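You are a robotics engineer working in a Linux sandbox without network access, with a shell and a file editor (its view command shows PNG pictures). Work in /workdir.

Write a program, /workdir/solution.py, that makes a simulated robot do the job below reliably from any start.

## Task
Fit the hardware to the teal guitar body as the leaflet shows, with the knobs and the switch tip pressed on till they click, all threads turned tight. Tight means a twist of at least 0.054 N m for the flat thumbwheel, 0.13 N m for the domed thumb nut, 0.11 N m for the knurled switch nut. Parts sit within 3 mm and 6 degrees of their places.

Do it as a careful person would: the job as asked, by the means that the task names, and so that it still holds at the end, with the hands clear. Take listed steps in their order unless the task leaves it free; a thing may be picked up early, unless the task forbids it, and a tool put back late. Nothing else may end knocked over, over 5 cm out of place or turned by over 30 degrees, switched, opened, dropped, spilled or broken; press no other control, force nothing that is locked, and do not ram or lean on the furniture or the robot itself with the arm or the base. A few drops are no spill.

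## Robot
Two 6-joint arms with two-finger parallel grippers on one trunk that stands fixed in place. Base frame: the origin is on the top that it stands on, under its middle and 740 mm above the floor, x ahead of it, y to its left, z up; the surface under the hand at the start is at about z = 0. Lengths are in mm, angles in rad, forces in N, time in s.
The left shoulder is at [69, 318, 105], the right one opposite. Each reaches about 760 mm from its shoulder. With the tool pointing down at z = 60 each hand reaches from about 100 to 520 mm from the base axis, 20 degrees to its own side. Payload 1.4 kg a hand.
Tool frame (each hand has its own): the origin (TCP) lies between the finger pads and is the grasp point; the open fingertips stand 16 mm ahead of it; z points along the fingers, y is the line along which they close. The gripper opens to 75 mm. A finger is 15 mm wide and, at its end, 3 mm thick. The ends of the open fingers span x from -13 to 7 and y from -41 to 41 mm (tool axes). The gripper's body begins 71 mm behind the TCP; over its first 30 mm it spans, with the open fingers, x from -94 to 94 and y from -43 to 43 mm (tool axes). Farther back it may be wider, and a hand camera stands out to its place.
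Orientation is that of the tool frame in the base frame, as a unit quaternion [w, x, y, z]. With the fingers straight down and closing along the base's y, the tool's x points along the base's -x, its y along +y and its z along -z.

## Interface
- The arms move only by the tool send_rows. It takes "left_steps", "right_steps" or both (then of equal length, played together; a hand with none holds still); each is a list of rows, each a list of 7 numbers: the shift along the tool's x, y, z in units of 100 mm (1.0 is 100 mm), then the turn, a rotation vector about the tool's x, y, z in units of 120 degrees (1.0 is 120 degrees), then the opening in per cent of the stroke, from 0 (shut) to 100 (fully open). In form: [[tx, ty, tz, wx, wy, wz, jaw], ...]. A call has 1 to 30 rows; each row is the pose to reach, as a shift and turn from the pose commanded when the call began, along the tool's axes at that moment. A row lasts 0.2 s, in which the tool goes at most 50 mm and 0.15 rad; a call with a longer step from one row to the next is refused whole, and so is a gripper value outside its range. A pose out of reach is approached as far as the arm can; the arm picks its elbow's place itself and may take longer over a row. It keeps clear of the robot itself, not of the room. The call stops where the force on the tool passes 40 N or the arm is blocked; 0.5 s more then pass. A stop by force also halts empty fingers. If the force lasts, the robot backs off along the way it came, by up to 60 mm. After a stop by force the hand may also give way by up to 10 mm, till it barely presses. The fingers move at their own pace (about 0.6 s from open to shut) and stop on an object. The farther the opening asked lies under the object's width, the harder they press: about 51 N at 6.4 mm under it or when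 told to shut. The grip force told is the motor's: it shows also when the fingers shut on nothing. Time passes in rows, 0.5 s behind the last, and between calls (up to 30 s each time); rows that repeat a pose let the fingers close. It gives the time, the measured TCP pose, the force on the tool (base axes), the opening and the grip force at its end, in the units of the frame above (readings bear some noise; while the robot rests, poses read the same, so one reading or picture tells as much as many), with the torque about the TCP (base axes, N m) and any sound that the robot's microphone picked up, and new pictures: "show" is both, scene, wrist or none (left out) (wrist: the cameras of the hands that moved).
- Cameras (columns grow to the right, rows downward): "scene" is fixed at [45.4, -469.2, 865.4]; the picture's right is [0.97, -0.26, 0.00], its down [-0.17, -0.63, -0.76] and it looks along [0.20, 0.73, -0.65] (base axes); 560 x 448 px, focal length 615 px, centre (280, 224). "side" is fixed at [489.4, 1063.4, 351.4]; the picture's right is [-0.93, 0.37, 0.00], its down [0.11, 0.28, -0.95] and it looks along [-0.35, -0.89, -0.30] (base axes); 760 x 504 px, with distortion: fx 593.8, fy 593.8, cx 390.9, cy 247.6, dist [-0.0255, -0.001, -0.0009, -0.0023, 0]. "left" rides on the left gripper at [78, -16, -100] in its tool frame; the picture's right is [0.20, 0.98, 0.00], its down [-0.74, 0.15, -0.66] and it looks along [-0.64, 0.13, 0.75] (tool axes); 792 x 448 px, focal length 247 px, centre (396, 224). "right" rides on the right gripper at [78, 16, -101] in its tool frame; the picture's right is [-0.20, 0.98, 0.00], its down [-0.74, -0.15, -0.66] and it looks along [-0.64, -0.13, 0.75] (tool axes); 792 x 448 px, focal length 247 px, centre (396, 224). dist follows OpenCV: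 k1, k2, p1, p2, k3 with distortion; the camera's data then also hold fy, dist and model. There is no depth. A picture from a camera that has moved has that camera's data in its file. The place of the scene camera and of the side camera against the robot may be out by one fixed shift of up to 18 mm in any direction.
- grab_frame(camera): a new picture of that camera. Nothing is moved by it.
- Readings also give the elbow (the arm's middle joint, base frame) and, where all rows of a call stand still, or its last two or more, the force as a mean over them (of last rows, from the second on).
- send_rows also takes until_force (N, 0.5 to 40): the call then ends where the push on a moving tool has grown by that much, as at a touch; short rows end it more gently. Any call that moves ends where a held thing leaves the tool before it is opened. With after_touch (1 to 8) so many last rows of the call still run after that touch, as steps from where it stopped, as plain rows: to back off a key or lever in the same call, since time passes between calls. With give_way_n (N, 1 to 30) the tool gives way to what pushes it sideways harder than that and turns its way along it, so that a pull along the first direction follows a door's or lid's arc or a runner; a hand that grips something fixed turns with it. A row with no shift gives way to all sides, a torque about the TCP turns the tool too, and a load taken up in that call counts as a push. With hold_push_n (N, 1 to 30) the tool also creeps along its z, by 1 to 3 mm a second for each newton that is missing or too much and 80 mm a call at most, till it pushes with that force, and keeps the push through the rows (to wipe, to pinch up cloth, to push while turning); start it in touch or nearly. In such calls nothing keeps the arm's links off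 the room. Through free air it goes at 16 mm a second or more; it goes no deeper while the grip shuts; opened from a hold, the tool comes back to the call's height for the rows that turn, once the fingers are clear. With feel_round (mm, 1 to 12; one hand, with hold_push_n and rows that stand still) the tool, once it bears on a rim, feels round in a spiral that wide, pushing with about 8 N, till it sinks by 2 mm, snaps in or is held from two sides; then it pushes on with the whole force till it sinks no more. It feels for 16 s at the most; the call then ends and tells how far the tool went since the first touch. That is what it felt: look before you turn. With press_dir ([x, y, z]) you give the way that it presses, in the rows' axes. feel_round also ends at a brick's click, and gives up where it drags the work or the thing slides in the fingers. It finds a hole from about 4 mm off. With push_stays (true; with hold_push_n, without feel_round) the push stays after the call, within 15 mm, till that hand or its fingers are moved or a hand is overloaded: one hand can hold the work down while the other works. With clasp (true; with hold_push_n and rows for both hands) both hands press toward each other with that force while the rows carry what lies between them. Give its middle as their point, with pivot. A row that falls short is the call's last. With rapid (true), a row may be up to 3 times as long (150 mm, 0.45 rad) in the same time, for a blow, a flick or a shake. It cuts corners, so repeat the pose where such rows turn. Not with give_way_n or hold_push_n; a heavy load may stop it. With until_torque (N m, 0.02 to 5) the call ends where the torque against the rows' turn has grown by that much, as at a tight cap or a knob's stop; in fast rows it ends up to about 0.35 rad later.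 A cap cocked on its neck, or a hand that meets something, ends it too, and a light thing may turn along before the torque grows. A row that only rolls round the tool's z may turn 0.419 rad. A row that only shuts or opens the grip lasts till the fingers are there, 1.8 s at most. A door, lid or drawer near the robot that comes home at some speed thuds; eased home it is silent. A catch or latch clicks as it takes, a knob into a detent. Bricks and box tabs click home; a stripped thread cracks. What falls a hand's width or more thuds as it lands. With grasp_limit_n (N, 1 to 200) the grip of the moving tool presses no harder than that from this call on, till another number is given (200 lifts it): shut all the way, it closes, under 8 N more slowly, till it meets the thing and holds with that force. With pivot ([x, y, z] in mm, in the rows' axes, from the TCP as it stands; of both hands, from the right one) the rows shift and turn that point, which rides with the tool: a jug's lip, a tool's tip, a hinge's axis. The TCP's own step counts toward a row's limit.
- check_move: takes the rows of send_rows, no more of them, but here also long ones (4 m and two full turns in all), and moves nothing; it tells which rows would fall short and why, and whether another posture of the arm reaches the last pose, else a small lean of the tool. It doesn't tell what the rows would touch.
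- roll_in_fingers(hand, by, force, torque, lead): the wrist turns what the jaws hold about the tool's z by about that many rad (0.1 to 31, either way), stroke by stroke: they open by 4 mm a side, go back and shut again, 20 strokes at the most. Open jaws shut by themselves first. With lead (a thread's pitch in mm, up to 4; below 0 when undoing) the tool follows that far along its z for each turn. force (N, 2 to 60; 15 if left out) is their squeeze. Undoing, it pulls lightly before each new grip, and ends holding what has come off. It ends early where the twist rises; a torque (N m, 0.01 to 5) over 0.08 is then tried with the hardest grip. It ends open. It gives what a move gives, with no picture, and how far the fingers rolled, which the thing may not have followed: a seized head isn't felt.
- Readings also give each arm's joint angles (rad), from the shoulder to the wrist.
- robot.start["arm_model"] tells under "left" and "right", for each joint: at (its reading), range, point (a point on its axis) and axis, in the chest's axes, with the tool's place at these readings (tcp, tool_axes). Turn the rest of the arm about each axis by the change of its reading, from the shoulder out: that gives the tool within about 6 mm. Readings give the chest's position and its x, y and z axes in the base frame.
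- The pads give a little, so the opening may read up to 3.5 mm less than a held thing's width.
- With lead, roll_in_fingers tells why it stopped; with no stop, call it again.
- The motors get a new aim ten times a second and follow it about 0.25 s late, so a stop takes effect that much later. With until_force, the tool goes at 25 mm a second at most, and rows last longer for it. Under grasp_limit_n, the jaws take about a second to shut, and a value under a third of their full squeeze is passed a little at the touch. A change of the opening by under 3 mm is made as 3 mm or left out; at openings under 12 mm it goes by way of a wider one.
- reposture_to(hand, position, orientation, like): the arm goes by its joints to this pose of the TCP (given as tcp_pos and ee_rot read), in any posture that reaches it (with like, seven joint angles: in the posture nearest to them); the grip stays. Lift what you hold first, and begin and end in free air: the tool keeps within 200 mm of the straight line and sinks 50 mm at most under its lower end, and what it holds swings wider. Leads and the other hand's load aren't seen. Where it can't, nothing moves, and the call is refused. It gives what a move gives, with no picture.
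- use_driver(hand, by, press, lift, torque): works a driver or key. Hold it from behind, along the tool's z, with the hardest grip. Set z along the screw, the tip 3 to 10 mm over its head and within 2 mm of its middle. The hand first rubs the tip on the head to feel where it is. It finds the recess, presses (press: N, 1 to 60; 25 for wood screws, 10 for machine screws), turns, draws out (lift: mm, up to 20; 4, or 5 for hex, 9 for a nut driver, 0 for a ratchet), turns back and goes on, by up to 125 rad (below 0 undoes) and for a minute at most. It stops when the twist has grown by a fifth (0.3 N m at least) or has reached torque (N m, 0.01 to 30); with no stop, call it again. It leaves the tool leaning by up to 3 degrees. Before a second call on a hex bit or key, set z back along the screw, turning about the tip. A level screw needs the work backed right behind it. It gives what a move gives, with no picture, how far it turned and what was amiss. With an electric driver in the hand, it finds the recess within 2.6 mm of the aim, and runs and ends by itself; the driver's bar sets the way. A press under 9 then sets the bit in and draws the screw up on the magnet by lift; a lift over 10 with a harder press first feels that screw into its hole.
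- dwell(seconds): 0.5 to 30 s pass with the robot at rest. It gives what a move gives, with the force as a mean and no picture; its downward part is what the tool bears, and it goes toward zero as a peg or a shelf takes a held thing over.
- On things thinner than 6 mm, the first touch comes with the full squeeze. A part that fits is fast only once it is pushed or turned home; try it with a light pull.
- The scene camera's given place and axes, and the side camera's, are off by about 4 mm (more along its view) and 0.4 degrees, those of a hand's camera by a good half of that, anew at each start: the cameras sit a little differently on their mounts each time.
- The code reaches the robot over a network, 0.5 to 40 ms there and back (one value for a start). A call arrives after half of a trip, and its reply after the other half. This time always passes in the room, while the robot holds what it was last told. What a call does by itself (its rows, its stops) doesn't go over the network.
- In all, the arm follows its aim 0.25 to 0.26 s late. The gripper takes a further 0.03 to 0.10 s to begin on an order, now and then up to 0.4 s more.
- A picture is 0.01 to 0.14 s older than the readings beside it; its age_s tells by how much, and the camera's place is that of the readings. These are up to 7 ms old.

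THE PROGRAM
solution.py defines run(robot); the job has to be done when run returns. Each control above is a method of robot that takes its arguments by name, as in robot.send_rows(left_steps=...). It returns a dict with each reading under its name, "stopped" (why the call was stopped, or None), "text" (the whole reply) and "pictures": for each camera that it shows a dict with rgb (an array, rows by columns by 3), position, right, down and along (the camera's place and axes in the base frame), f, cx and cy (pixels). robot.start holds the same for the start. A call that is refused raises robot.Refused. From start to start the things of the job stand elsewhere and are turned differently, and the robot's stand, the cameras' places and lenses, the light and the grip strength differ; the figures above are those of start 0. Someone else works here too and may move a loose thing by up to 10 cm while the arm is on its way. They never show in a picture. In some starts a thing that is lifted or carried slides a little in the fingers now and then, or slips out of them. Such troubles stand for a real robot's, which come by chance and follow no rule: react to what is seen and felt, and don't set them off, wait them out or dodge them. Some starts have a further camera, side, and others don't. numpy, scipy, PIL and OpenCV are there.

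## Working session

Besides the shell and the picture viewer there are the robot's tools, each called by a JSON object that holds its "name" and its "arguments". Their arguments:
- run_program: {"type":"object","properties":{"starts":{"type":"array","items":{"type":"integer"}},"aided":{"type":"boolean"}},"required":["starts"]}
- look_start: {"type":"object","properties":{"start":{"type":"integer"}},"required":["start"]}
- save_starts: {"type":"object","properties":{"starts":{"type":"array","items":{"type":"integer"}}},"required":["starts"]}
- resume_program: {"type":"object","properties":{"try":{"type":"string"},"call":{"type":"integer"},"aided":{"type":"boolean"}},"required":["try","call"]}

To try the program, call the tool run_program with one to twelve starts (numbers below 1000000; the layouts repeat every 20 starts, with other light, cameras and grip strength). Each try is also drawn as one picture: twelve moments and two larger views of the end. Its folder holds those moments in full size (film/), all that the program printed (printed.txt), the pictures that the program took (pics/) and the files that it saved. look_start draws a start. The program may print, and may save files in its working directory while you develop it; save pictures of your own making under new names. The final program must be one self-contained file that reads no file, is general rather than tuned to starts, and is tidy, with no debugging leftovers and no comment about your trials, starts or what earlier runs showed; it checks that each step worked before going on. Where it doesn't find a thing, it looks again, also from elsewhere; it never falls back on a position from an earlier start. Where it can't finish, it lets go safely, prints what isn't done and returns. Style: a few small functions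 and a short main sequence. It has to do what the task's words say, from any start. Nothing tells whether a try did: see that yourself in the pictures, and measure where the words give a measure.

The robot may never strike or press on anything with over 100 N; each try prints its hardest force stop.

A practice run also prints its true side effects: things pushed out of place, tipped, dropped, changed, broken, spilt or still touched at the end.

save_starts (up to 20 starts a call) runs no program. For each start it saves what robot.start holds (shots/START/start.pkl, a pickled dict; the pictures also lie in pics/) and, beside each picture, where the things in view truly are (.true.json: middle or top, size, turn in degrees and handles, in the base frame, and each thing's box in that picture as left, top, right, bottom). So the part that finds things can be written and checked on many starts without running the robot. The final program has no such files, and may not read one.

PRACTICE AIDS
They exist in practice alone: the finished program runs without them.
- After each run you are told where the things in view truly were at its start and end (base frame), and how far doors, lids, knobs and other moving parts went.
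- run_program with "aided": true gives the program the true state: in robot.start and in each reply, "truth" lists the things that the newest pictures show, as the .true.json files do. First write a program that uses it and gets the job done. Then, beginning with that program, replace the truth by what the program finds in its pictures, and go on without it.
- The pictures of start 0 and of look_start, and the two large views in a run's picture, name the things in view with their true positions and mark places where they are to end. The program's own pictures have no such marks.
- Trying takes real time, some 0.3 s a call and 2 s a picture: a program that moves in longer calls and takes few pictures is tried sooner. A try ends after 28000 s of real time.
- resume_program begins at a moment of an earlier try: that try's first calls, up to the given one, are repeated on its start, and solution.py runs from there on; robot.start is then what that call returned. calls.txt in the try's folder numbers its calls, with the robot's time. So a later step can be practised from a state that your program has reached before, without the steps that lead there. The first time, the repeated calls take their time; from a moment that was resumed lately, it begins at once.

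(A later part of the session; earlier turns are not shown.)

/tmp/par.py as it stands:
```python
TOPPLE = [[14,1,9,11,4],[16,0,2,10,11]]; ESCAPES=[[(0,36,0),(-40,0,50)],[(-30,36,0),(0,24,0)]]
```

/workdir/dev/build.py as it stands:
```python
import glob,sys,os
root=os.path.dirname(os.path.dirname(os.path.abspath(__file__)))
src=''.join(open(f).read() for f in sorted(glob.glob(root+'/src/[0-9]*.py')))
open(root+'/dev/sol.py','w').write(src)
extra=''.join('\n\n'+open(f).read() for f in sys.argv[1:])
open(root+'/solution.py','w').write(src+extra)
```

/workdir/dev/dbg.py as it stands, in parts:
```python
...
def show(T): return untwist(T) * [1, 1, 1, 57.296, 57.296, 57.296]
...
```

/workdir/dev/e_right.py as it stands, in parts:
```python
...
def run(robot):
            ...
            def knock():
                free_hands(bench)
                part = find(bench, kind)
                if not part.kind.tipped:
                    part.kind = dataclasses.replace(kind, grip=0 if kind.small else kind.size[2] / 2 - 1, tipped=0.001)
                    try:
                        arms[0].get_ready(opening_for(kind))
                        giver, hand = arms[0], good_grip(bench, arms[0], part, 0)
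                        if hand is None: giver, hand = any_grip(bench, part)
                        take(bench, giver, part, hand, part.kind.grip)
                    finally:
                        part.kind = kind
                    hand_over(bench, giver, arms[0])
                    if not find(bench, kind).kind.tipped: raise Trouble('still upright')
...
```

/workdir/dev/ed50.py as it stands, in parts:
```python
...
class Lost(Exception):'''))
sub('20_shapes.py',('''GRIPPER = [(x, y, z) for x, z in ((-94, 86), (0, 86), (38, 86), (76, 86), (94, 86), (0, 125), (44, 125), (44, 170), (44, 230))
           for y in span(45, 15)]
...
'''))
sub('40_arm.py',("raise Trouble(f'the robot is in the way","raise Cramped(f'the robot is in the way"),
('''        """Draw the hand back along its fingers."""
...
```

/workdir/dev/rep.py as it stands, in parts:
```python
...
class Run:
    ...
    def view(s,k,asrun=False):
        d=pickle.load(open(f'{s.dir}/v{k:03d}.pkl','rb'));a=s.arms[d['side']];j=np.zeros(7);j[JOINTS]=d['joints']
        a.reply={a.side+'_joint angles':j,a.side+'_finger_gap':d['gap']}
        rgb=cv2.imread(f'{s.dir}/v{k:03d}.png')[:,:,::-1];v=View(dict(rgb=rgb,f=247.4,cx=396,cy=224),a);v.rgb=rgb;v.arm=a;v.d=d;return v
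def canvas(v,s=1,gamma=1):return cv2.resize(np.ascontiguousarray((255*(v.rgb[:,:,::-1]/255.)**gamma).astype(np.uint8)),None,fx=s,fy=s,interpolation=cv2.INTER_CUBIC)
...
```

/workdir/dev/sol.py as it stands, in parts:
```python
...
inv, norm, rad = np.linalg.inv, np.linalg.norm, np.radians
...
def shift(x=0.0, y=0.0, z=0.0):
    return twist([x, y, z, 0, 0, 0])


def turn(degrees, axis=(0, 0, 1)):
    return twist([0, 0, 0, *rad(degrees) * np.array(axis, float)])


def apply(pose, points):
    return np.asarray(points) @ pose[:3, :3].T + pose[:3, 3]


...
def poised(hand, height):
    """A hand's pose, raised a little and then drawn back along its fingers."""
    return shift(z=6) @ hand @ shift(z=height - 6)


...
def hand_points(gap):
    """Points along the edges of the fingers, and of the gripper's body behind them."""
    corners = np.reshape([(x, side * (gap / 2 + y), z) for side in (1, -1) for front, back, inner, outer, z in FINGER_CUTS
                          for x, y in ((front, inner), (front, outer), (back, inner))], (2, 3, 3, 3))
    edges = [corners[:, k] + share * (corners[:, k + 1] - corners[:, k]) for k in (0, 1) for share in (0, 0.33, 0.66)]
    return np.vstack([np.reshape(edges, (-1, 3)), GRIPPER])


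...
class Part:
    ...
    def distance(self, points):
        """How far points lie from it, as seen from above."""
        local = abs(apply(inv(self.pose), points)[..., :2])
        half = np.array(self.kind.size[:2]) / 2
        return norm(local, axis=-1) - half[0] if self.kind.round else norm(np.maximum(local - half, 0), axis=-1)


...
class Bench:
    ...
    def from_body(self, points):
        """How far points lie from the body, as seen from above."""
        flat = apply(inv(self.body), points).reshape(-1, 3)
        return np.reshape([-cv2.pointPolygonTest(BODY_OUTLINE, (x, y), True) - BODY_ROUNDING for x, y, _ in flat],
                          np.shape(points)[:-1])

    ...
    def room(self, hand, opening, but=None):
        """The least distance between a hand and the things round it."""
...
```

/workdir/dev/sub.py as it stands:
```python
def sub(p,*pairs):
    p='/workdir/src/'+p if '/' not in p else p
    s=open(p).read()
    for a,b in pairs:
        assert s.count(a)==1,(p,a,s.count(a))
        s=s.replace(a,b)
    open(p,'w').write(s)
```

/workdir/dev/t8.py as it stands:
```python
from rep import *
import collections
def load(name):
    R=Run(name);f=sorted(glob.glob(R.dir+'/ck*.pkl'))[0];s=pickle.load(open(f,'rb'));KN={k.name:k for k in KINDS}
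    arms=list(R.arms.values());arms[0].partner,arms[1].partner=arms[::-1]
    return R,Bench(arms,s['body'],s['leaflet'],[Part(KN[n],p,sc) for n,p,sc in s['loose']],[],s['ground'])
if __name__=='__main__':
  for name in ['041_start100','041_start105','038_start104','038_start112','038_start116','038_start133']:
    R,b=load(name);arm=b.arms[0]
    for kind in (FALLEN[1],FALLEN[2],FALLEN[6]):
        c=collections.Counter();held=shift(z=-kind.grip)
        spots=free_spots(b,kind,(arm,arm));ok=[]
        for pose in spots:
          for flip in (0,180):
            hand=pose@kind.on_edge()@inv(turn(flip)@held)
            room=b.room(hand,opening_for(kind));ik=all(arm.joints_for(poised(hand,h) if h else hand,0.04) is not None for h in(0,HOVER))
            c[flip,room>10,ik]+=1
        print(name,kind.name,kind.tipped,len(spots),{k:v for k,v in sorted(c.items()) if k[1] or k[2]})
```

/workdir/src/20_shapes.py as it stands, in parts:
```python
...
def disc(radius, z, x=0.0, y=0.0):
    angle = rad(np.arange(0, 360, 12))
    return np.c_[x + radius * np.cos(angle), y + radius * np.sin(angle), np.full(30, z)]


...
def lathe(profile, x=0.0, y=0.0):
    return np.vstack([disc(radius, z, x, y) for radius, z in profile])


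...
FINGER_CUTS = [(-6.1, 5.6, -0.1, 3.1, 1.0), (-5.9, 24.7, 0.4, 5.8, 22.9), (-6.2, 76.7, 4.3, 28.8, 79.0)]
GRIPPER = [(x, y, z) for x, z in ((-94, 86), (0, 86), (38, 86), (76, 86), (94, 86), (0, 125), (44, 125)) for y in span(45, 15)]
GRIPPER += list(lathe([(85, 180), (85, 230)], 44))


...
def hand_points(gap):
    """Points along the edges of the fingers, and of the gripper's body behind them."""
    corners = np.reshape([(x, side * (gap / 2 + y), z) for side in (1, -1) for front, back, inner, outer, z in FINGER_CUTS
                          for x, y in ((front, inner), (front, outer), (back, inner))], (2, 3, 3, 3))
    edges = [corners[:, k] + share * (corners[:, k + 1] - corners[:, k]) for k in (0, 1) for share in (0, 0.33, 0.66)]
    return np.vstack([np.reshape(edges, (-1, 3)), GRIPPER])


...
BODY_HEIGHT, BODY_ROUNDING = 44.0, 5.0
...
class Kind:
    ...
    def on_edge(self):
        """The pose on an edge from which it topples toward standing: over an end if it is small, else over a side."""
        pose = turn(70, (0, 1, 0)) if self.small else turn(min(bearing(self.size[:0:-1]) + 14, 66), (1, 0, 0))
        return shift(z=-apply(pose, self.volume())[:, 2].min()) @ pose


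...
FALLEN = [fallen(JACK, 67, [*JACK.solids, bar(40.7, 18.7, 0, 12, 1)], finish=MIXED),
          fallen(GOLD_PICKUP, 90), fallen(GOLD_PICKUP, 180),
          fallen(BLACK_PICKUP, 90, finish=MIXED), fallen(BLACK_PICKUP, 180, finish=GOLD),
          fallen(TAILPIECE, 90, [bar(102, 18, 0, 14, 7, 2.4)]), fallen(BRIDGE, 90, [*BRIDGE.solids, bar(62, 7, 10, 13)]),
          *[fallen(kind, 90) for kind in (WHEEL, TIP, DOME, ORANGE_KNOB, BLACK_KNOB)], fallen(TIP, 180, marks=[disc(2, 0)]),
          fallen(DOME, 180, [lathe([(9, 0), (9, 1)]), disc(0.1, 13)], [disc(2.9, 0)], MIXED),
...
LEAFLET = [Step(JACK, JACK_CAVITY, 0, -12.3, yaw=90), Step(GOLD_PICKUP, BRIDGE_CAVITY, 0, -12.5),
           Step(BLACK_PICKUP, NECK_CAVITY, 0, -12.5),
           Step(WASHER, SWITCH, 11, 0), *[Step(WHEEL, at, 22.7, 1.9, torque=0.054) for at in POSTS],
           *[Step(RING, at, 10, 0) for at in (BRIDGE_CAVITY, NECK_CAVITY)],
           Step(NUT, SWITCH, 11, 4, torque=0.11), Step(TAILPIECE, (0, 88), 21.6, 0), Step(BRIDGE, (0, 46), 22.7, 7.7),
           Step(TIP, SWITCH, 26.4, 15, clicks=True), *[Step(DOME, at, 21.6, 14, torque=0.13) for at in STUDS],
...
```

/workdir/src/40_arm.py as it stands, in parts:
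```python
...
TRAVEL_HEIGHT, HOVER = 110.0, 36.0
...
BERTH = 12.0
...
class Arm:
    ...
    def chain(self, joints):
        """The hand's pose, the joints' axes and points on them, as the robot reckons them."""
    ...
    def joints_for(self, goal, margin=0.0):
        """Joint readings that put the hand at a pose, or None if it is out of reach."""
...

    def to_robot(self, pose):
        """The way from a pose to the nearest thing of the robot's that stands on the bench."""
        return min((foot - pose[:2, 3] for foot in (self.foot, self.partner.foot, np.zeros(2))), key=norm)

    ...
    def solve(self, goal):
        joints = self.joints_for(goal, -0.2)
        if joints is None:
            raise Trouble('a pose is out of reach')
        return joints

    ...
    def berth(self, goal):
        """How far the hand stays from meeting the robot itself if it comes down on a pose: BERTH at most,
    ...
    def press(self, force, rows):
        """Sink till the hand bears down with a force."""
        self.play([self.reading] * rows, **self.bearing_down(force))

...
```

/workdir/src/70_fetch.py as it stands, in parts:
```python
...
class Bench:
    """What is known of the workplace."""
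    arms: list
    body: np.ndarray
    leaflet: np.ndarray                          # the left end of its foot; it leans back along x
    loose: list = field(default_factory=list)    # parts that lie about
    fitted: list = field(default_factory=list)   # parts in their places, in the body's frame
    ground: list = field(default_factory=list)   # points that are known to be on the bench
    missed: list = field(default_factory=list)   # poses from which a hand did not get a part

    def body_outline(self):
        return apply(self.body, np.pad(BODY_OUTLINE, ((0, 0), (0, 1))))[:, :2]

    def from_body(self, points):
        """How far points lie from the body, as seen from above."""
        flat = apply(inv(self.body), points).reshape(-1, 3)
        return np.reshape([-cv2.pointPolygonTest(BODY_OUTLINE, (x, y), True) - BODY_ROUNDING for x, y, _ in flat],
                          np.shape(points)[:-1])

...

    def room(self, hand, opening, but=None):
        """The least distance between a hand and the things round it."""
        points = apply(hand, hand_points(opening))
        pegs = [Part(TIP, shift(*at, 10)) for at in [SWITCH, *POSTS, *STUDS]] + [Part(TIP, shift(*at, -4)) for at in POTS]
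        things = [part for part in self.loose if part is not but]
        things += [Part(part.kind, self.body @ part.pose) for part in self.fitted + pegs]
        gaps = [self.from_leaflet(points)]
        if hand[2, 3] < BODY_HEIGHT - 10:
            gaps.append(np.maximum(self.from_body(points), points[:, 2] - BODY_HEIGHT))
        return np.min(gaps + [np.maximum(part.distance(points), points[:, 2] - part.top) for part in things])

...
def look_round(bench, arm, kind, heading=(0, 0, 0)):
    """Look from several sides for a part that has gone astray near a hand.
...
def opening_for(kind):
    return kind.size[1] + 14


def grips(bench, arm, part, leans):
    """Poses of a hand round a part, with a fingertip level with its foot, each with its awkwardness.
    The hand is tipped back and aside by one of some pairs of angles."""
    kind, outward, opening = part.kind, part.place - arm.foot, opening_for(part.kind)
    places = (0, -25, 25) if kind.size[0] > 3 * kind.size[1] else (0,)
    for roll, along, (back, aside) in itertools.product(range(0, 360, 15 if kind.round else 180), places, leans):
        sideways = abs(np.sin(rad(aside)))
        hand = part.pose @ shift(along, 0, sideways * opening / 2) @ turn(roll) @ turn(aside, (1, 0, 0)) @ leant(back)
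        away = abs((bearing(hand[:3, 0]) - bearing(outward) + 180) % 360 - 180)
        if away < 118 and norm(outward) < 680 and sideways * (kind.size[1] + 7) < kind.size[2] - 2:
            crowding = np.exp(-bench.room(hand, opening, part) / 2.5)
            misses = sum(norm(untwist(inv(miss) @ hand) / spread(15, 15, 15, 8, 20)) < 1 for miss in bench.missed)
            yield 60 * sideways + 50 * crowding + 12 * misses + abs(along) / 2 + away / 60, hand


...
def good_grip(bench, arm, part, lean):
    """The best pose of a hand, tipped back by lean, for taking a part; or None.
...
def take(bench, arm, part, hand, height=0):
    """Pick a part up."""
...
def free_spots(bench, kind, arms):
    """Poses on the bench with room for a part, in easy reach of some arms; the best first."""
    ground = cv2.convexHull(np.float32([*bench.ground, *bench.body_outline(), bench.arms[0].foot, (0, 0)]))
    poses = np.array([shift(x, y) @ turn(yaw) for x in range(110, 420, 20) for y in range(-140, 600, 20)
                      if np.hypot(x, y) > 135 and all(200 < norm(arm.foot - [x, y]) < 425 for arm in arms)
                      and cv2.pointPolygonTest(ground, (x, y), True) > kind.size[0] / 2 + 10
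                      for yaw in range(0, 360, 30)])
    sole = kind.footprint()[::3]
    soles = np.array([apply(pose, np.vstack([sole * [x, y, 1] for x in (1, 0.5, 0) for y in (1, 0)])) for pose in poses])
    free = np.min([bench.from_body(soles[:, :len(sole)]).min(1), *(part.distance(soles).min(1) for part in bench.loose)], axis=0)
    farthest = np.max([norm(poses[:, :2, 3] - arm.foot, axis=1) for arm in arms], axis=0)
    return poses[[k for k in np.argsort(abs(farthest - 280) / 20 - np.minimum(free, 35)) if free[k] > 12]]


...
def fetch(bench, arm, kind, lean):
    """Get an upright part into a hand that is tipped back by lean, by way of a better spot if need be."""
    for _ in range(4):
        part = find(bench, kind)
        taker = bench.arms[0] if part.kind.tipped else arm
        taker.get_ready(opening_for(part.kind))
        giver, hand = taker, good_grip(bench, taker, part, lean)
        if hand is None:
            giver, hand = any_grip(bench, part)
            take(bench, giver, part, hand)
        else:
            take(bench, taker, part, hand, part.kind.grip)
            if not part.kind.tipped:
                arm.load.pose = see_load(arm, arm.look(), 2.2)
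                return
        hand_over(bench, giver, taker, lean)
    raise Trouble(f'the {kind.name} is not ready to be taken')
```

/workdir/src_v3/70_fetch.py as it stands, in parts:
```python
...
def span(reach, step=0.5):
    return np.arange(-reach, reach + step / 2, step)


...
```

```bash
cd /workdir/runs; for d in 045_*; do echo == $d; grep -E "^(KNOCK|ROUND|TROUBLE|RESULT|ESCAPE|Trace|[A-Za-z]*Error)|set down|leant on" $d/log.txt | cut -c1-190; done
```

```text
== 045_start100
ESCAPE from [282.21 339.05  42.88   3.26 -36.34   9.54] the robot is in the way of its left hand
ESCAPE ok [378.71 356.39 110.45   3.31 -36.09   9.69]
ESCAPE from [267.44 337.11  41.59  49.19 -13.09 -28.13] the robot is in the way of its left hand
ESCAPE ok [264.54 338.57 108.4   49.35 -12.55 -28.33]
KNOCK orange knob
    set down [168.94  38.4    5.36  -0.18   0.13  29.83]
ROUND orange knob t 197.3 views 33 seen (0, array([170.8 ,  39.39]), 0, 0.93) truth [([171.0, 40.0, 8.0], 0)]
TROUBLE still upright
    set down [ 149.63   58.14   18.94   71.71   41.18 -102.51]
ROUND orange knob t 244.4 views 41 seen (180, array([136.1 ,  25.15]), 0, 0.96) truth []
    set down [ 168.04  -19.74   17.04   88.9    23.56 -125.75]
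ROUND orange knob t 296.0 views 49 seen (90, array([163.23, -32.26]), -152, 0.89) truth [([165.0, -31.0, 12.0], 90)]
    set down [148.79   1.69   3.79   0.48  -0.19  -0.01]
ROUND orange knob t 345.8 views 56 seen (90, array([149.97,   2.18]), 0, 0.9) truth [([152.0, 0.0, 12.0], 90)]
    set down [150.6    1.22   2.78   0.38  -0.18  30.11]
ROUND orange knob t 391.3 views 63 seen (90, array([151.6 ,   0.43]), 31, 0.89) truth [([154.0, -2.0, 12.0], 90)]
    set down [152.43   1.82   2.5    0.64  -0.71  29.65]
ROUND orange knob t 435.1 views 70 seen (90, array([155.66,  -1.87]), 30, 0.88) truth [([157.0, -5.0, 12.0], 90)]
TROUBLE the orange knob is not ready to be taken
    set down [151.43   2.73   1.94   0.27  -0.39  29.88]
ROUND orange knob t 478.7 views 77 seen (90, array([152.84,   2.35]), 29, 0.88) truth [([155.0, 0.0, 12.0], 90)]
    set down [150.1   -0.18   2.45   0.54  -0.61  30.05]
ROUND orange knob t 522.5 views 84 seen (90, array([150.77,   0.75]), 31, 0.9) truth [([153.0, -1.0, 12.0], 90)]
    set down [152.     0.68   2.3    0.43  -0.41  29.65]
ROUND orange knob t 566.1 views 91 seen (90, array([153.42,   0.92]), 28, 0.88) truth [([156.0, -2.0, 12.0], 90)]
    set down [151.42   1.03   2.76   0.28  -0.33  29.88]
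ROUND orange knob t 610.5 views 98 seen (90, array([152.46,   0.59]), 28, 0.88) truth [([155.0, -2.0, 12.0], 90)]
TROUBLE the orange knob is not ready to be taken
RESULT orange knob LOST the orange knob is not ready to be taken
KNOCK gold pickup
    set down [129.51  79.51   3.46   0.06  -0.38  -0.1 ]
ROUND gold pickup t 660.4 views 105 seen (0, array([131.26,  79.25]), 0, 0.92) truth [([132.0, 80.0, 13.0], 0)]
TROUBLE still upright
    set down [128.44  78.72   2.28  -0.22  -0.21  -0.1 ]
ROUND gold pickup t 708.1 views 112 seen (0, array([128.2 ,  77.93]), -1, 0.92) truth [([130.0, 78.0, 13.0], 0)]
TROUBLE still upright
    set down [130.68  79.89   2.42  -0.59  -0.32  -0.16]
ROUND gold pickup t 755.5 views 119 seen (0, array([131.2 ,  79.09]), -1, 0.92) truth [([132.0, 80.0, 13.0], 0)]
TROUBLE still upright
RESULT gold pickup ok
    set down [129.17  79.31   1.66  -0.42  -0.32  -0.13]
KNOCK tailpiece
    set down [309.14 319.93  -0.1   -0.18  -0.34  90.24]
ROUND tailpiece t 834.5 views 129 seen (0, array([307.42, 322.97]), 90, 0.88) truth [([308.0, 322.0, 7.0], 0)]
TROUBLE still upright
    set down [312.23 321.6   -2.14  -0.18  -0.38  89.79]
ROUND tailpiece t 879.2 views 136 seen (0, array([311.3 , 323.83]), 88, 0.87) truth [([312.0, 323.0, 7.0], 0)]
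TROUBLE still upright
    set down [311.46 321.35  -1.93  -0.22  -0.35  89.79]
ROUND tailpiece t 923.9 views 143 seen (0, array([311.57, 323.15]), 89, 0.87) truth [([312.0, 322.0, 7.0], 0)]
TROUBLE still upright
RESULT tailpiece ok
    set down [310.2  319.91  -1.66  -0.22  -0.56  89.75]
KNOCK switch tip
    set down [329.34 419.47  -0.72   0.13   0.11  30.21]
ROUND switch tip t 1003.7 views 153 seen (0, array([327.63, 420.55]), 0, 0.87) truth []
TROUBLE still upright
    set down [329.02 419.25   8.74  36.48  63.07 -52.54]
ROUND switch tip t 1050.1 views 160 seen (90, array([336.04, 416.64]), -64, 0.82) truth []
    set down [229.69 460.02  15.94  18.52  68.34 -26.04]
ROUND switch tip t 1097.0 views 167 seen (90, array([214.6 , 468.64]), -32, 0.83) truth []
    set down [410.66 500.46  10.33 -71.56  40.89 102.13]
ROUND switch tip t 1143.3 views 174 seen (180, array([407.6 , 511.52]), 0, 0.77) truth []
    set down [330.68 418.7    3.83  36.66  63.21 -52.16]
ROUND switch tip t 1188.3 views 181 seen (90, array([332.94, 413.24]), -56, 0.9) truth []
    set down [331.69 420.65  -0.06  -0.02  -0.27   0.07]
ROUND switch tip t 1235.8 views 188 seen (90, array([330.07, 422.92]), 0, 0.91) truth []
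TROUBLE the switch tip is not ready to be taken
    set down [232.24 459.87  12.68  18.52  68.14 -26.26]
ROUND switch tip t 1281.6 views 195 seen (0, array([238.84, 454.03]), 0, 0.87) truth []
RESULT switch tip ok
    set down [331.51 419.78  -0.82  -0.05  -0.14  90.25]
KNOCK thumbwheel
    set down [208.18 499.87  13.24 -71.51  41.48 102.65]
ROUND thumbwheel t 1355.4 views 206 seen (0, array([212.62, 496.95]), 0, 0.95) truth [([151.0, 505.0, 3.0], 0), ([251.0, 536.0, 7.0], 0), ([214.0, 496.0, 3.0], 0)]
TROUBLE still upright
ROUND thumbwheel t 1393.1 views 214 seen (0, array([243.69, 516.03]), 0, 0.95) truth [([251.0, 536.0, 7.0], 0), ([243.0, 514.0, 3.0], 0)]
TROUBLE the fingers missed the thumbwheel
    set down [210.47 501.13  12.35 -71.92  40.96 102.22]
ROUND thumbwheel t 1440.8 views 222 seen (0, array([212.85, 499.93]), 0, 0.94) truth [([151.0, 505.0, 3.0], 0), ([251.0, 536.0, 7.0], 0), ([213.0, 498.0, 3.0], 0)]
TROUBLE still upright
RESULT thumbwheel ok
    set down [209.16 500.32   0.91  -0.37  -0.26 120.62]
== 045_start116
ESCAPE from [224.97 330.48  41.66  -6.28 -35.61 -19.64] the robot is in the way of its left hand
ESCAPE ok [323.19 348.97 110.08  -6.63 -35.84 -19.66]
ESCAPE from [273.48 337.98  41.4    2.21 -24.08   9.61] the robot is in the way of its left hand
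ESCAPE ok [270.1  337.11 106.98   2.2  -23.55   9.75]
KNOCK black knob
    set down [ 170.03   61.2    16.67   71.64   41.3  -102.56]
ROUND black knob t 183.8 views 34 seen (90, array([168.88,  53.78]), -117, 0.89) truth [([168.0, 57.0, 12.0], 90)]
    set down [169.23  38.54   2.78  -0.16  -0.02 -29.65]
ROUND black knob t 226.0 views 41 seen (90, array([169.07,  40.68]), -28, 0.91) truth [([169.0, 44.0, 12.0], 90)]
    set down [290.38 479.33  12.22  18.32  68.33 -26.36]
ROUND black knob t 281.9 views 49 seen (180, array([301.13, 472.89]), 0, 0.92) truth [([300.0, 471.0, 8.0], 180), ([273.0, 428.0, 8.0], 0)]
    set down [250.46 480.58   9.33 -87.69  23.47 126.31]
ROUND black knob t 331.2 views 56 seen (90, array([240.88, 489.96]), 152, 0.87) truth [([187.0, 503.0, 8.0], 0), ([239.0, 488.0, 12.0], 90)]
    set down [291.05 480.54   8.68 -88.45  23.6  125.54]
ROUND black knob t 389.5 views 63 seen (0, array([280.72, 482.48]), 0, 0.93) truth [([280.0, 482.0, 8.0], 0), ([272.0, 433.0, 8.0], 0)]
TROUBLE the black knob is not ready to be taken
RESULT black knob ok
    set down [170.06  40.87   3.19   0.14  -0.35 -59.96]
KNOCK jack plate
    set down [150.22 -22.85   5.04  -0.45  -0.23  -0.17]
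ROUND jack plate t 470.8 views 73 seen (0, array([150.24, -22.06]), -1, 0.85) truth [([152.0, -17.0, 9.0], 0)]
TROUBLE still upright
    set down [190.68 -40.07  18.05  52.03 -51.95 -79.22]
ROUND jack plate t 518.5 views 80 seen (0, array([201.99, -39.12]), 89, 0.91) truth [([201.0, -34.0, 9.0], 0)]
TROUBLE still upright
ROUND jack plate t 571.6 views 90 seen (0, array([199.93, -38.57]), 88, 0.81) truth [([201.0, -34.0, 9.0], 0)]
TROUBLE the fingers do not get round the jack plate
ROUND jack plate t 622.5 views 100 seen (0, array([201.53, -38.15]), 87, 0.81) truth [([201.0, -34.0, 9.0], 0)]
TROUBLE the fingers do not get round the jack plate
ROUND jack plate t 675.1 views 110 seen (0, array([200.67, -38.5 ]), 87, 0.82) truth [([201.0, -34.0, 9.0], 0)]
TROUBLE the fingers do not get round the jack plate
RESULT jack plate LOST the fingers do not get round the jack plate
KNOCK black pickup
    set down [111.03  99.59   5.03  -0.08  -0.09 -30.34]
ROUND black pickup t 723.5 views 117 seen (0, array([111.85,  99.44]), 149, 0.84) truth [([111.0, 103.0, 13.0], 0)]
TROUBLE still upright
    set down [108.09 101.37   3.5   -0.03   0.04 150.18]
ROUND black pickup t 767.0 views 124 seen (0, array([108.18, 101.67]), 150, 0.83) truth [([107.0, 105.0, 13.0], 0)]
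TROUBLE still upright
    set down [111.14  98.48   2.92  -0.26   0.32 149.89]
ROUND black pickup t 810.5 views 131 seen (0, array([111.97, 100.23]), 150, 0.84) truth [([110.0, 103.0, 13.0], 0)]
TROUBLE still upright
RESULT black pickup ok
    set down [107.75 100.09   3.59  -0.5    0.62 150.04]
KNOCK bridge
    set down [269.66 258.17   2.83  -0.46   0.07 179.63]
ROUND bridge t 881.9 views 141 seen (0, array([269.93, 258.94]), 0, 0.94) truth [([267.0, 260.0, 7.0], 0)]
TROUBLE still upright
    set down [268.54 258.13   0.21  -0.02  -0.05   0.03]
ROUND bridge t 922.3 views 148 seen (0, array([266.51, 260.7 ]), 0, 0.93) truth [([265.0, 261.0, 7.0], 0)]
TROUBLE still upright
    set down [270.23 258.27   1.17  -0.15  -0.62  -0.09]
ROUND bridge t 962.5 views 155 seen (0, array([268.45, 261.88]), 0, 0.95) truth [([266.0, 262.0, 7.0], 0)]
TROUBLE still upright
RESULT bridge ok
    set down [270.13 258.     3.25  -0.34  -0.4   -0.02]
KNOCK switch tip
    set down [290.51 479.24   9.2   18.18  68.28 -26.6 ]
ROUND switch tip t 1031.5 views 166 seen (90, array([294.99, 480.32]), -32, 0.86) truth []
    set down [290.21 480.43  16.86  18.82  68.59 -25.88]
ROUND switch tip t 1075.9 views 173 seen (90, array([274.42, 484.58]), -28, 0.84) truth []
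    set down [290.6  478.31  16.87  18.68  68.25 -25.84]
ROUND switch tip t 1118.3 views 180 seen (90, array([276.03, 486.14]), -40, 0.84) truth []
    set down [291.79 479.83  15.6   18.58  68.32 -26.03]
ROUND switch tip t 1163.0 views 187 seen (90, array([283.94, 499.51]), -32, 0.84) truth []
    set down [290.09 480.77  17.27  18.51  68.39 -25.74]
ROUND switch tip t 1206.9 views 194 seen (90, array([281.04, 495.92]), -40, 0.83) truth []
TROUBLE the switch tip is not ready to be taken
    set down [289.38 481.01  15.49  18.82  68.44 -26.2 ]
ROUND switch tip t 1250.5 views 201 seen (90, array([274.74, 489.  ]), -16, 0.85) truth []
    set down [290.73 479.79  17.    18.6   68.5  -26.11]
ROUND switch tip t 1295.5 views 208 seen (90, array([274.48, 489.22]), -24, 0.82) truth []
    set down [290.73 478.81  17.09  18.51  68.42 -26.4 ]
ROUND switch tip t 1340.5 views 215 seen (90, array([277.72, 487.89]), -40, 0.82) truth []
    set down [290.01 478.91  16.35  18.38  68.59 -25.93]
ROUND switch tip t 1385.6 views 222 seen (90, array([278.32, 491.59]), -32, 0.82) truth []
TROUBLE the switch tip is not ready to be taken
RESULT switch tip LOST the switch tip is not ready to be taken
```

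```bash
cd /workdir/runs; grep -n -B9 "set down \[290.21" 045_start116/log.txt | cut -c1-200; grep -n -B5 "set down \[290.51" 045_start116/log.txt | cut -c1-200; echo ----; n=$(grep -n "ROUND orange knob t 345.8" 045_start100/log.txt | cut -d: -f1); sed -n "$n,$((n+28))p" 045_start100/log.txt | cut -c1-200
```

```text
990-    part [291.7  481.3    1.62   0.     0.   -30.54] like 0.89
991-    landed True [1.31 0.65]
992-  #1055 t=1048.1 rows l n=1  z=19.6 Fz=4.0 gap=8.1 
993-  #1056 t=1049.1 rows l n=2  z=39.9 Fz=-0.4 gap=8.1 
994-  #1061 t=1051.0 rows l n=1  z=49.3 Fz=-0.3 gap=8.1 
995-  #1062 t=1052.4 rows l n=4  z=123.9 Fz=-2.7 gap=8.1 
996-  #1063 t=1055.0 rows l n=10  z=123.0 Fz=-1.3 gap=8.1 
997-  #1064 t=1056.3 rows l n=4  z=31.1 Fz=1.4 gap=8.1 
998-  #1065 t=1058.1 rows l n=6 {'hold_push_n': 3} z=28.8 Fz=3.5 gap=8.1 
999:    set down [290.21 480.43  16.86  18.82  68.59 -25.88]
957-  #1024 t=1003.5 rows l n=2  z=41.4 Fz=-1.7 gap=8.5 
958-  #1027 t=1005.8 rows l n=4  z=119.7 Fz=-2.5 gap=8.5 
959-  #1028 t=1010.2 rows l n=19  z=120.7 Fz=-0.1 gap=8.5 
960-  #1029 t=1011.5 rows l n=4  z=29.5 Fz=2.0 gap=8.5 
961-  #1030 t=1013.3 rows l n=6 {'hold_push_n': 3} z=20.3 Fz=2.9 gap=8.5 
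962:    set down [290.51 479.24   9.2   18.18  68.28 -26.6 ]
----
ROUND orange knob t 345.8 views 56 seen (90, array([149.97,   2.18]), 0, 0.9) truth [([152.0, 0.0, 12.0], 90)]
  cpu 3.7
  #345 t=350.2 rows l n=1  z=125.3 Fz=-0.6 gap=37.7 
  #346 t=352.9 rows r n=10  z=127.4 Fz=0.5 gap=74.9 
  #349 t=353.8 rows l n=1  z=125.3 Fz=0.1 gap=37.7 
  #350 t=355.2 rows r n=1  z=127.5 Fz=0.3 gap=37.9 
  #352 t=358.2 rows r n=9  z=125.7 Fz=1.1 gap=37.9 
  #353 t=359.9 rows r n=6  z=53.6 Fz=0.5 gap=37.9 
  [view 61]
    spot [150.98   1.19   1.25   0.    -0.     0.24] score 0.95 moved [ 1.01 -1.  ] -0.0772854027107428
  #355 t=360.9 rows r n=1  z=51.8 Fz=0.2 gap=37.9 
  #356 t=361.9 rows r n=2  z=42.9 Fz=0.4 gap=37.9 
  #357 t=363.2 rows r n=4  z=22.7 Fz=0.2 gap=37.9 
  #358 t=364.7 rows r n=5 {'hold_push_n': 3} z=17.3 Fz=3.8 gap=37.7 
  [view 62]
    part [149.34   1.68   2.36   0.    -0.     0.91] like 0.93
    landed True [ 1.78 -0.21]
  #360 t=365.8 rows r n=1  z=17.3 Fz=3.8 gap=22.3 
  #361 t=366.8 rows r n=2  z=45.3 Fz=-1.4 gap=22.3 
  #369 t=369.0 rows r n=4  z=125.1 Fz=-2.3 gap=22.3 
  #370 t=370.4 rows r n=4  z=128.5 Fz=-0.6 gap=22.3 
  #371 t=371.8 rows r n=4  z=29.0 Fz=0.7 gap=22.3 
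  #372 t=373.5 rows r n=6 {'hold_push_n': 3} z=17.6 Fz=3.3 gap=22.3 
    set down [150.6    1.22   2.78   0.38  -0.18  30.11]
  #373 t=374.4 rows r n=1  z=17.8 Fz=3.3 gap=33.4 
  #374 t=375.2 rows r n=1  z=39.3 Fz=-0.9 gap=33.4 
  #375 t=376.0 rows r n=1  z=50.9 Fz=-2.4 gap=33.4 
  #376 t=377.0 rows r n=2  z=124.4 Fz=-0.5 gap=33.4 
  #377 t=377.9 rows r n=1  z=126.2 Fz=-1.1 gap=74.9 
```

```bash
cd /workdir/runs; n=$(grep -n "ROUND jack plate t 518.5" 045_start116/log.txt | cut -d: -f1); sed -n "$n,$((n+42))p" 045_start116/log.txt | cut -c1-200; sed -n '/^def resting_pose/,/^def fetch/p' ../src/70_fetch.py
```

```text
ROUND jack plate t 518.5 views 80 seen (0, array([201.99, -39.12]), 89, 0.91) truth [([201.0, -34.0, 9.0], 0)]
TROUBLE still upright
  cpu 3.6
  #591 t=523.1 rows l n=1  z=126.6 Fz=-0.1 gap=42.2 
  #592 t=523.8 rows l n=1  z=126.6 Fz=-0.3 gap=42.2 
  #593 t=525.0 rows r n=1  z=123.8 Fz=0.4 gap=42.2 
  #595 t=526.6 rows l n=3  z=125.8 Fz=-2.4 gap=42.2 
  #596 t=528.3 rows l n=6  z=57.2 Fz=1.0 gap=42.2 
  [view 85]
    spot [200.63 -39.2    3.21  -0.17   0.18  88.42] score 0.95 moved [-1.36 -0.09] -0.7828712561446309
  #598 t=529.3 rows l n=1  z=50.3 Fz=0.7 gap=42.2 
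  #599 t=530.3 rows l n=2  z=41.9 Fz=1.7 gap=42.2 
  #600 t=531.4 rows l n=3  z=36.1 Fz=6.2 gap=41.8 
  #601 t=533.0 rows l n=5 {'hold_push_n': 3} z=32.3 Fz=4.1 gap=41.8 
  #602 t=534.5 rows l n=5 {'hold_push_n': 3} z=32.2 Fz=4.6 gap=41.8 
  [view 86]
    part [199.98 -39.96   2.99  -0.     0.    88.48] like 0.93
    landed False [-0.48 -3.41]
  #604 t=535.4 rows l n=1  z=49.5 Fz=-0.5 gap=42.2 
  #605 t=536.2 rows l n=1  z=52.4 Fz=0.2 gap=42.2 
  #606 t=537.1 rows l n=2  z=44.4 Fz=0.7 gap=42.2 
  #607 t=538.2 rows l n=3  z=34.9 Fz=3.6 gap=41.8 
  #608 t=539.8 rows l n=5 {'hold_push_n': 3} z=34.6 Fz=3.2 gap=41.8 
  #609 t=541.3 rows l n=5 {'hold_push_n': 3} z=33.7 Fz=5.4 gap=41.8 
  [view 87]
    part [199.32 -40.17   2.99  -0.     0.    88.51] like 0.93
    landed False [ 1.56 -2.6 ]
  #611 t=542.3 rows l n=1  z=51.1 Fz=-2.0 gap=42.2 
  #612 t=543.0 rows l n=1  z=53.7 Fz=0.3 gap=42.2 
  #613 t=543.9 rows l n=2  z=41.6 Fz=0.0 gap=42.2 
  #614 t=545.1 rows l n=3  z=33.6 Fz=3.8 gap=41.8 
  #615 t=546.6 rows l n=5 {'hold_push_n': 3} z=33.1 Fz=4.6 gap=41.8 
  #616 t=548.1 rows l n=5 {'hold_push_n': 3} z=32.3 Fz=3.5 gap=41.8 
  [view 88]
    part [199.05 -39.92   2.99  -0.     0.    88.69] like 0.92
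    landed False [ 0.98 -3.57]
  #618 t=549.1 rows l n=1  z=49.1 Fz=-1.1 gap=42.2 
  #619 t=549.9 rows l n=1  z=53.2 Fz=-0.1 gap=42.2 
  #620 t=550.9 rows l n=2  z=42.9 Fz=0.3 gap=42.2 
  #621 t=552.0 rows l n=3  z=32.8 Fz=4.3 gap=41.8 
  #622 t=553.5 rows l n=5 {'hold_push_n': 3} z=32.7 Fz=6.0 gap=41.8 
  #623 t=555.0 rows l n=5 {'hold_push_n': 3} z=32.6 Fz=5.3 gap=41.8 
  [view 89]
def resting_pose(bench, giver, taker, lean):
    """The pose of a hand for standing its load on a free spot, from which an arm can take it well; or else for
    putting it back. A part that had fallen over is stood on an edge, so that it drops on to its next side."""
    kind, held = giver.load.kind, giver.load.pose
    stances = [kind.on_edge(), shift()] if kind.tipped and can_turn_over(kind, held) else [shift()]
    for stance, pose in itertools.product(stances, free_spots(bench, kind, (giver, taker))):
        hand = pose @ stance @ inv(held)
        if (bench.room(hand, opening_for(kind)) > 10 and giver.berth(hand) == BERTH
                and good_grip(bench, taker, Part(kind, pose), lean) is not None):
            return shift(z=giver.table) @ hand
    return giver.taken


def hand_over(bench, giver, taker, lean=0):
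    """Set a held part down for an arm to take."""
    kind, hand = giver.load.kind, resting_pose(bench, giver, taker, lean)
    giver.go_over(hand)
    giver.move(poised(hand, HOVER), shift(z=10) @ hand)
    giver.press(3, 6)
    part = Part(kind, upright(giver.hand @ giver.load.pose))
    log('    set down', show(giver.hand @ giver.load.pose))
    let_go(giver, kind.size[1] + 9)
    if kind.tipped:
        look_round(bench, giver, kind, part.pose[:3, 0])
    else:
        bench.loose.insert(0, part)


def fetch(bench, arm, kind, lean):
```

```bash
cd /workdir/dev; python3 - <<'P'
from t8 import *
R,b=load('045_start116')
print(b.body[:3,3])
ims=[canvas(R.view(k)) for k in (85,86)]
cv2.imwrite('/workdir/view/a.png',np.vstack(ims))
v=R.view(86); h=v.d['hand']; print(show(h)); print(b.room(h,42), b.from_body(apply(h,hand_points(42)))[:36].min())
P
```

```text
[346.33  61.38  43.69]
[197.87 -36.96  17.01 -14.53  -3.96 -90.77]
8.128078800510615 -3.9724997127632484
```

View /workdir/view/a.png

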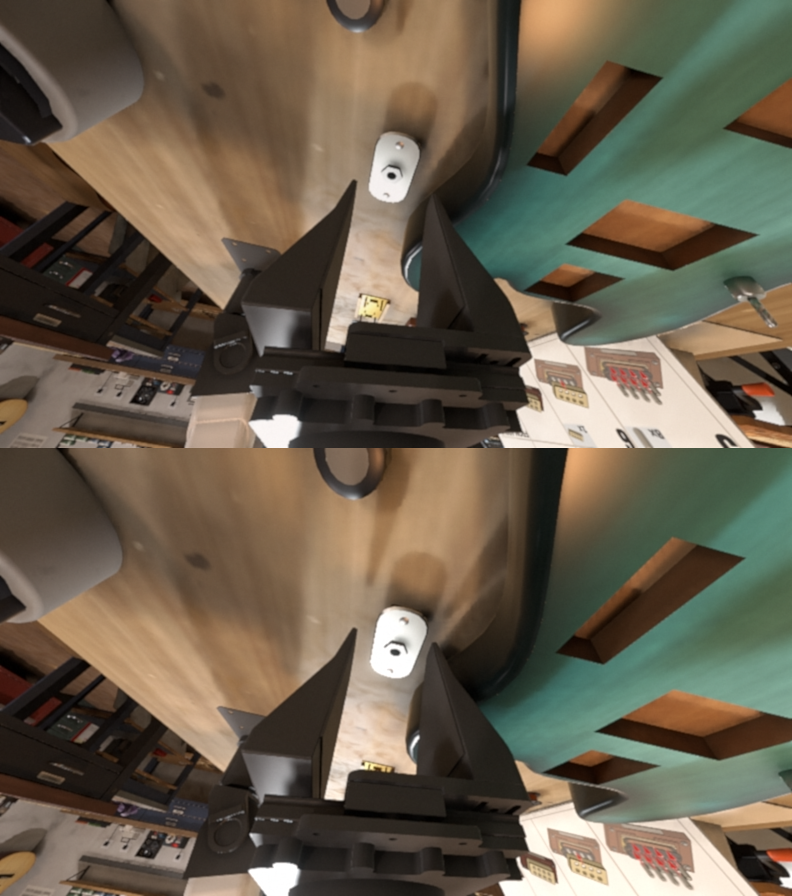

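```bash
cd /workdir/dev; cat > ed52.py <<'P'
from sub import sub
sub('20_shapes.py',('''GRIPPER += list(lathe([(85, 180), (85, 230)], 44))
''',''),
('''(94, 86), (0, 125), (44, 125)) for y in span(45, 15)]''','''(94, 86), (0, 125), (44, 125), (44, 170))
           for y in span(45, 15)]'''),
('''for k in (0, 1) for share in (0, 0.33, 0.66)]''','''for k in (0, 1) for share in np.arange(8) / 8]'''))
sub('40_arm.py',('''    def to_robot(self, pose):''','''    def underside(self, goal, opening):
        """Points on the hand at a pose, and under its wrist."""
        wrist = [disc(35, z - 42, x, y)[::5] for x, y, z in self.chain(self.solve(goal))[2][3:]]
        return np.vstack([apply(goal, hand_points(opening)), *wrist])

    def to_robot(self, pose):'''))
sub('70_fetch.py',('''    def room(self, hand, opening, but=None):
        """The least distance between a hand and the things round it."""
        points = apply(hand, hand_points(opening))
''','''    def room(self, points, but=None):
        """The least distance between the points of a hand and the things round it."""
'''),
('if hand[2, 3] < BODY_HEIGHT - 10:','if points[:, 2].min() < BODY_HEIGHT - 15:'),
('bench.room(hand, opening, part)','bench.room(apply(hand, hand_points(opening)), part)'),
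('''        if (bench.room(hand, opening_for(kind)) > 10 and giver.berth(hand) == BERTH
                and good_grip(bench, taker, Part(kind, pose), lean) is not None):
''','''        if (giver.joints_for(hand) is not None and bench.room(giver.underside(hand, opening_for(kind))) > 8
                and giver.berth(hand) == BERTH and good_grip(bench, taker, Part(kind, pose), lean) is not None):
'''),
('''    giver.press(3, 6)
''','''    giver.press(5, 6)
'''),
('look_round(bench, giver, kind, part.pose[:3, 0])','look_round(bench, giver, kind, part.pose[:3, 0] * (1 if kind.tipped == 180 else -1))'),
('''    missed: list = field(default_factory=list)   # poses from which a hand did not get a part
''','''    missed: list = field(default_factory=list)   # poses from which a hand did not get a part
    awkward: list = field(default_factory=list)  # parts as they lay when they had to be moved first
'''),
('''    free = np.min([bench.from_body(soles[:, :len(sole)]).min(1), *(part.distance(soles).min(1) for part in bench.loose)], axis=0)
''','''    shunned = bench.loose + [part for part in bench.awkward if part.kind is kind]
    free = np.min([bench.from_body(soles[:, :len(sole)]).min(1), *(part.distance(soles).min(1) for part in shunned)], axis=0)
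'''),
('''            take(bench, giver, part, hand)
''','''            take(bench, giver, part, hand)
            bench.awkward.append(part)
'''))
P
python3 ed52.py; python3 build.py; cat > t9.py <<'P'
from t8 import *
for name in ['045_start100','045_start116','038_start104','038_start112','038_start133','037_start109']:
    R,b=load(name);arm=b.arms[0];allp=list(b.loose)
    for kind in (FALLEN[0],FALLEN[1],FALLEN[2],FALLEN[5],FALLEN[6]):
        k0=[i for i,s in enumerate(LEAFLET) if s.kind.name==kind.name][0];gone=[s.kind for s in LEAFLET[:k0+1]]
        b.loose=[p for p in allp if p.kind not in gone]
        c=collections.Counter();t=time.time()
        spots=free_spots(b,kind,(arm,arm))
        for pose in spots:
          for flip in (0,180):
            held=turn(flip)@shift(z=-kind.grip)
            hand=pose@kind.on_edge()@inv(held)
            ik=arm.joints_for(hand,0.04) is not None and arm.joints_for(poised(hand,HOVER),0.04) is not None
            if ik: c[flip,bool(b.room(arm.underside(hand,opening_for(kind)))>8)]+=1
        print(name,kind.name,kind.tipped,len(spots),dict(sorted(c.items())),'%.0fs'%(time.time()-t),flush=True)
P
python3 t9.py
```

```text
045_start100 jack plate 67 428 {(0, False): 40, (0, True): 70, (180, False): 107, (180, True): 7} 14s
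045_start100 gold pickup 90 416 {(0, False): 42, (0, True): 76, (180, False): 109, (180, True): 24} 12s
045_start100 gold pickup 180 302 {(0, False): 5, (0, True): 46, (180, False): 46} 8s
045_start100 tailpiece 90 1112 {(0, False): 120, (0, True): 187, (180, False): 110, (180, True): 185} 28s
045_start100 bridge 90 1180 {(0, False): 142, (0, True): 140, (180, False): 158, (180, True): 124} 27s
045_start116 jack plate 67 348 {(0, False): 25, (0, True): 62, (180, False): 89, (180, True): 2} 8s
045_start116 gold pickup 90 438 {(0, False): 61, (0, True): 65, (180, False): 102, (180, True): 34} 10s
045_start116 gold pickup 180 378 {(0, False): 19, (0, True): 41, (180, False): 57, (180, True): 2} 9s
045_start116 tailpiece 90 830 {(0, False): 119, (0, True): 108, (180, False): 108, (180, True): 129} 19s
045_start116 bridge 90 920 {(0, False): 137, (0, True): 77, (180, False): 159, (180, True): 67} 22s
038_start104 jack plate 67 530 {(0, False): 57, (0, True): 69, (180, False): 116, (180, True): 25} 16s
038_start104 gold pickup 90 584 {(0, False): 58, (0, True): 100, (180, False): 97, (180, True): 79} 19s
038_start104 gold pickup 180 484 {(0, False): 35, (0, True): 46, (180, False): 74, (180, True): 8} 13s
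038_start104 tailpiece 90 884 {(0, False): 102, (0, True): 110, (180, False): 86, (180, True): 143} 24s
038_start104 bridge 90 1004 {(0, False): 125, (0, True): 91, (180, False): 139, (180, True): 89} 25s
038_start112 jack plate 67 292 {(0, False): 62, (0, True): 24, (180, False): 72, (180, True): 12} 10s
038_start112 gold pickup 90 324 {(0, False): 60, (0, True): 47, (180, False): 41, (180, True): 58} 8s
038_start112 gold pickup 180 226 {(0, False): 42, (0, True): 3, (180, False): 39, (180, True): 4} 6s
038_start112 tailpiece 90 1134 {(0, False): 117, (0, True): 198, (180, False): 115, (180, True): 206} 30s
038_start112 bridge 90 1210 {(0, False): 152, (0, True): 132, (180, False): 176, (180, True): 136} 30s
038_start133 jack plate 67 420 {(0, False): 29, (0, True): 75, (180, False): 91, (180, True): 4} 11s
038_start133 gold pickup 90 516 {(0, False): 53, (0, True): 99, (180, False): 80, (180, True): 57} 12s
038_start133 gold pickup 180 444 {(0, False): 25, (0, True): 46, (180, False): 50, (180, True): 7} 10s
038_start133 tailpiece 90 834 {(0, False): 115, (0, True): 108, (180, False): 127, (180, True): 100} 22s
038_start133 bridge 90 938 {(0, False): 123, (0, True): 95, (180, False): 165, (180, True): 48} 29s
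037_start109 jack plate 67 278 {(0, False): 51, (0, True): 36, (180, False): 70, (180, True): 10} 9s
037_start109 gold pickup 90 394 {(0, False): 59, (0, True): 75, (180, False): 53, (180, True): 70} 13s
037_start109 gold pickup 180 318 {(0, False): 48, (0, True): 15, (180, False): 47, (180, True): 11} 10s
037_start109 tailpiece 90 1104 {(0, False): 86, (0, True): 210, (180, False): 100, (180, True): 210} 32s
037_start109 bridge 90 1202 {(0, False): 108, (0, True): 169, (180, False): 173, (180, True): 126} 29s
```

```bash
cd /workdir/dev; sed -i 's/tipped=0.001)/tipped=180 if k in LONGWAY else 0.001)/' e_right.py; echo "TOPPLE = [[14,1,9,11,0],[16,2,10,11,15]]; ESCAPES=[[],[]]; LONGWAY=(14,16,1,2)" > /tmp/par.py; python3 build.py dbg.py /tmp/par.py e_right.py
```

```text
(no output)
```

{"name": "run_program", "arguments": {"starts": [100,104], "aided": true}}

```text
start 100: the program ran to its end; ended at 1522 s after 1304 calls; force stops 0; side effects: none; picture: runs/046_start100/film.png
truly, at the start (base frame, mm): open black pickup middle [230.0, 325.0, 13.0], turned -34.0 degrees; cream pickup ring middle [375.0, 330.0, 4.0], turned 0.0 degrees; covered gold pickup middle [306.0, 317.0, 13.0], turned -7.0 degrees; cream pickup ring middle [455.0, 327.0, 4.0], turned 12.0 degrees; saddle bridge middle [495.0, 496.0, 7.0], turned -2.0 degrees; tailpiece middle [549.0, 496.0, 7.0], turned 5.0 degrees; jack plate middle [441.0, 422.0, 9.0], turned -64.0 degrees; cream switch washer middle [271.0, 415.0, 2.0], turned -67.0 degrees; flat thumbwheel middle [151.0, 505.0, 3.0], turned -61.0 degrees; domed thumb nut middle [251.0, 536.0, 7.0], turned -86.0 degrees; flat thumbwheel middle [210.0, 513.0, 3.0], turned -62.0 degrees; domed thumb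 nut middle [176.0, 430.0, 7.0], turned -87.0 degrees; black knob middle [294.0, 551.0, 8.0], turned -86.0 degrees; black knob middle [359.0, 473.0, 8.0], turned -71.0 degrees; orange knob middle [288.0, 484.0, 8.0], turned -87.0 degrees; orange knob middle [140.0, 306.0, 8.0], turned -126.0 degrees
truly, at the end (base frame, mm): open black pickup middle [230.0, 325.0, 13.0], turned -34.0 degrees; cream pickup ring middle [375.0, 330.0, 4.0], turned 0.0 degrees; covered gold pickup middle [106.0, -43.0, 13.0], turned 134.0 degrees; cream pickup ring middle [455.0, 327.0, 4.0], turned 12.0 degrees; saddle bridge middle [495.0, 496.0, 7.0], turned -2.0 degrees; tailpiece middle [108.0, 100.0, 7.0], turned -59.0 degrees; jack plate middle [172.0, -41.0, 9.0], turned -121.0 degrees; cream switch washer middle [271.0, 416.0, 2.0], turned -67.0 degrees; flat thumbwheel middle [148.0, 505.0, 3.0], turned -59.0 degrees; domed thumb nut middle [251.0, 536.0, 7.0], turned -86.0 degrees; flat thumbwheel middle [210.0, 513.0, 3.0], turned -62.0 degrees; domed thumb nut middle [176.0, 430.0, 7.0], turned -87.0 degrees; black knob middle [294.0, 551.0, 8.0], turned -86.0 degrees; black knob middle [359.0, 473.0, 8.0], turned -71.0 degrees; orange knob middle [288.0, 484.0, 8.0], turned -87.0 degrees; orange knob middle [406.0, 512.0, 8.0], turned -133.0 degrees

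start 104: the program ran to its end; ended at 1260 s after 1028 calls; force stops 0; side effects: none; picture: runs/046_start104/film.png
truly, at the start (base frame, mm): open black pickup middle [138.0, 200.0, 13.0], turned -27.0 degrees; cream pickup ring middle [365.0, 208.0, 4.0], turned -11.0 degrees; covered gold pickup middle [286.0, 235.0, 13.0], turned 19.0 degrees; cream pickup ring middle [453.0, 217.0, 4.0], turned -12.0 degrees; saddle bridge middle [436.0, 411.0, 7.0], turned 3.0 degrees; tailpiece middle [527.0, 359.0, 7.0], turned 19.0 degrees; jack plate middle [387.0, 425.0, 9.0], turned -72.0 degrees; cream switch washer middle [364.0, 296.0, 2.0], turned -95.0 degrees; flat thumbwheel middle [278.0, 389.0, 3.0], turned -93.0 degrees; domed thumb nut middle [148.0, 370.0, 7.0], turned -81.0 degrees; flat thumbwheel middle [133.0, 323.0, 3.0], turned -66.0 degrees; domed thumb nut middle [221.0, 238.0, 7.0], turned -62.0 degrees; black knob middle [198.0, 368.0, 8.0], turned -54.0 degrees; black knob middle [393.0, 343.0, 8.0], turned -93.0 degrees; orange knob middle [211.0, 301.0, 8.0], turned -84.0 degrees; orange knob middle [254.0, 316.0, 8.0], turned -95.0 degrees
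truly, at the end (base frame, mm):
```

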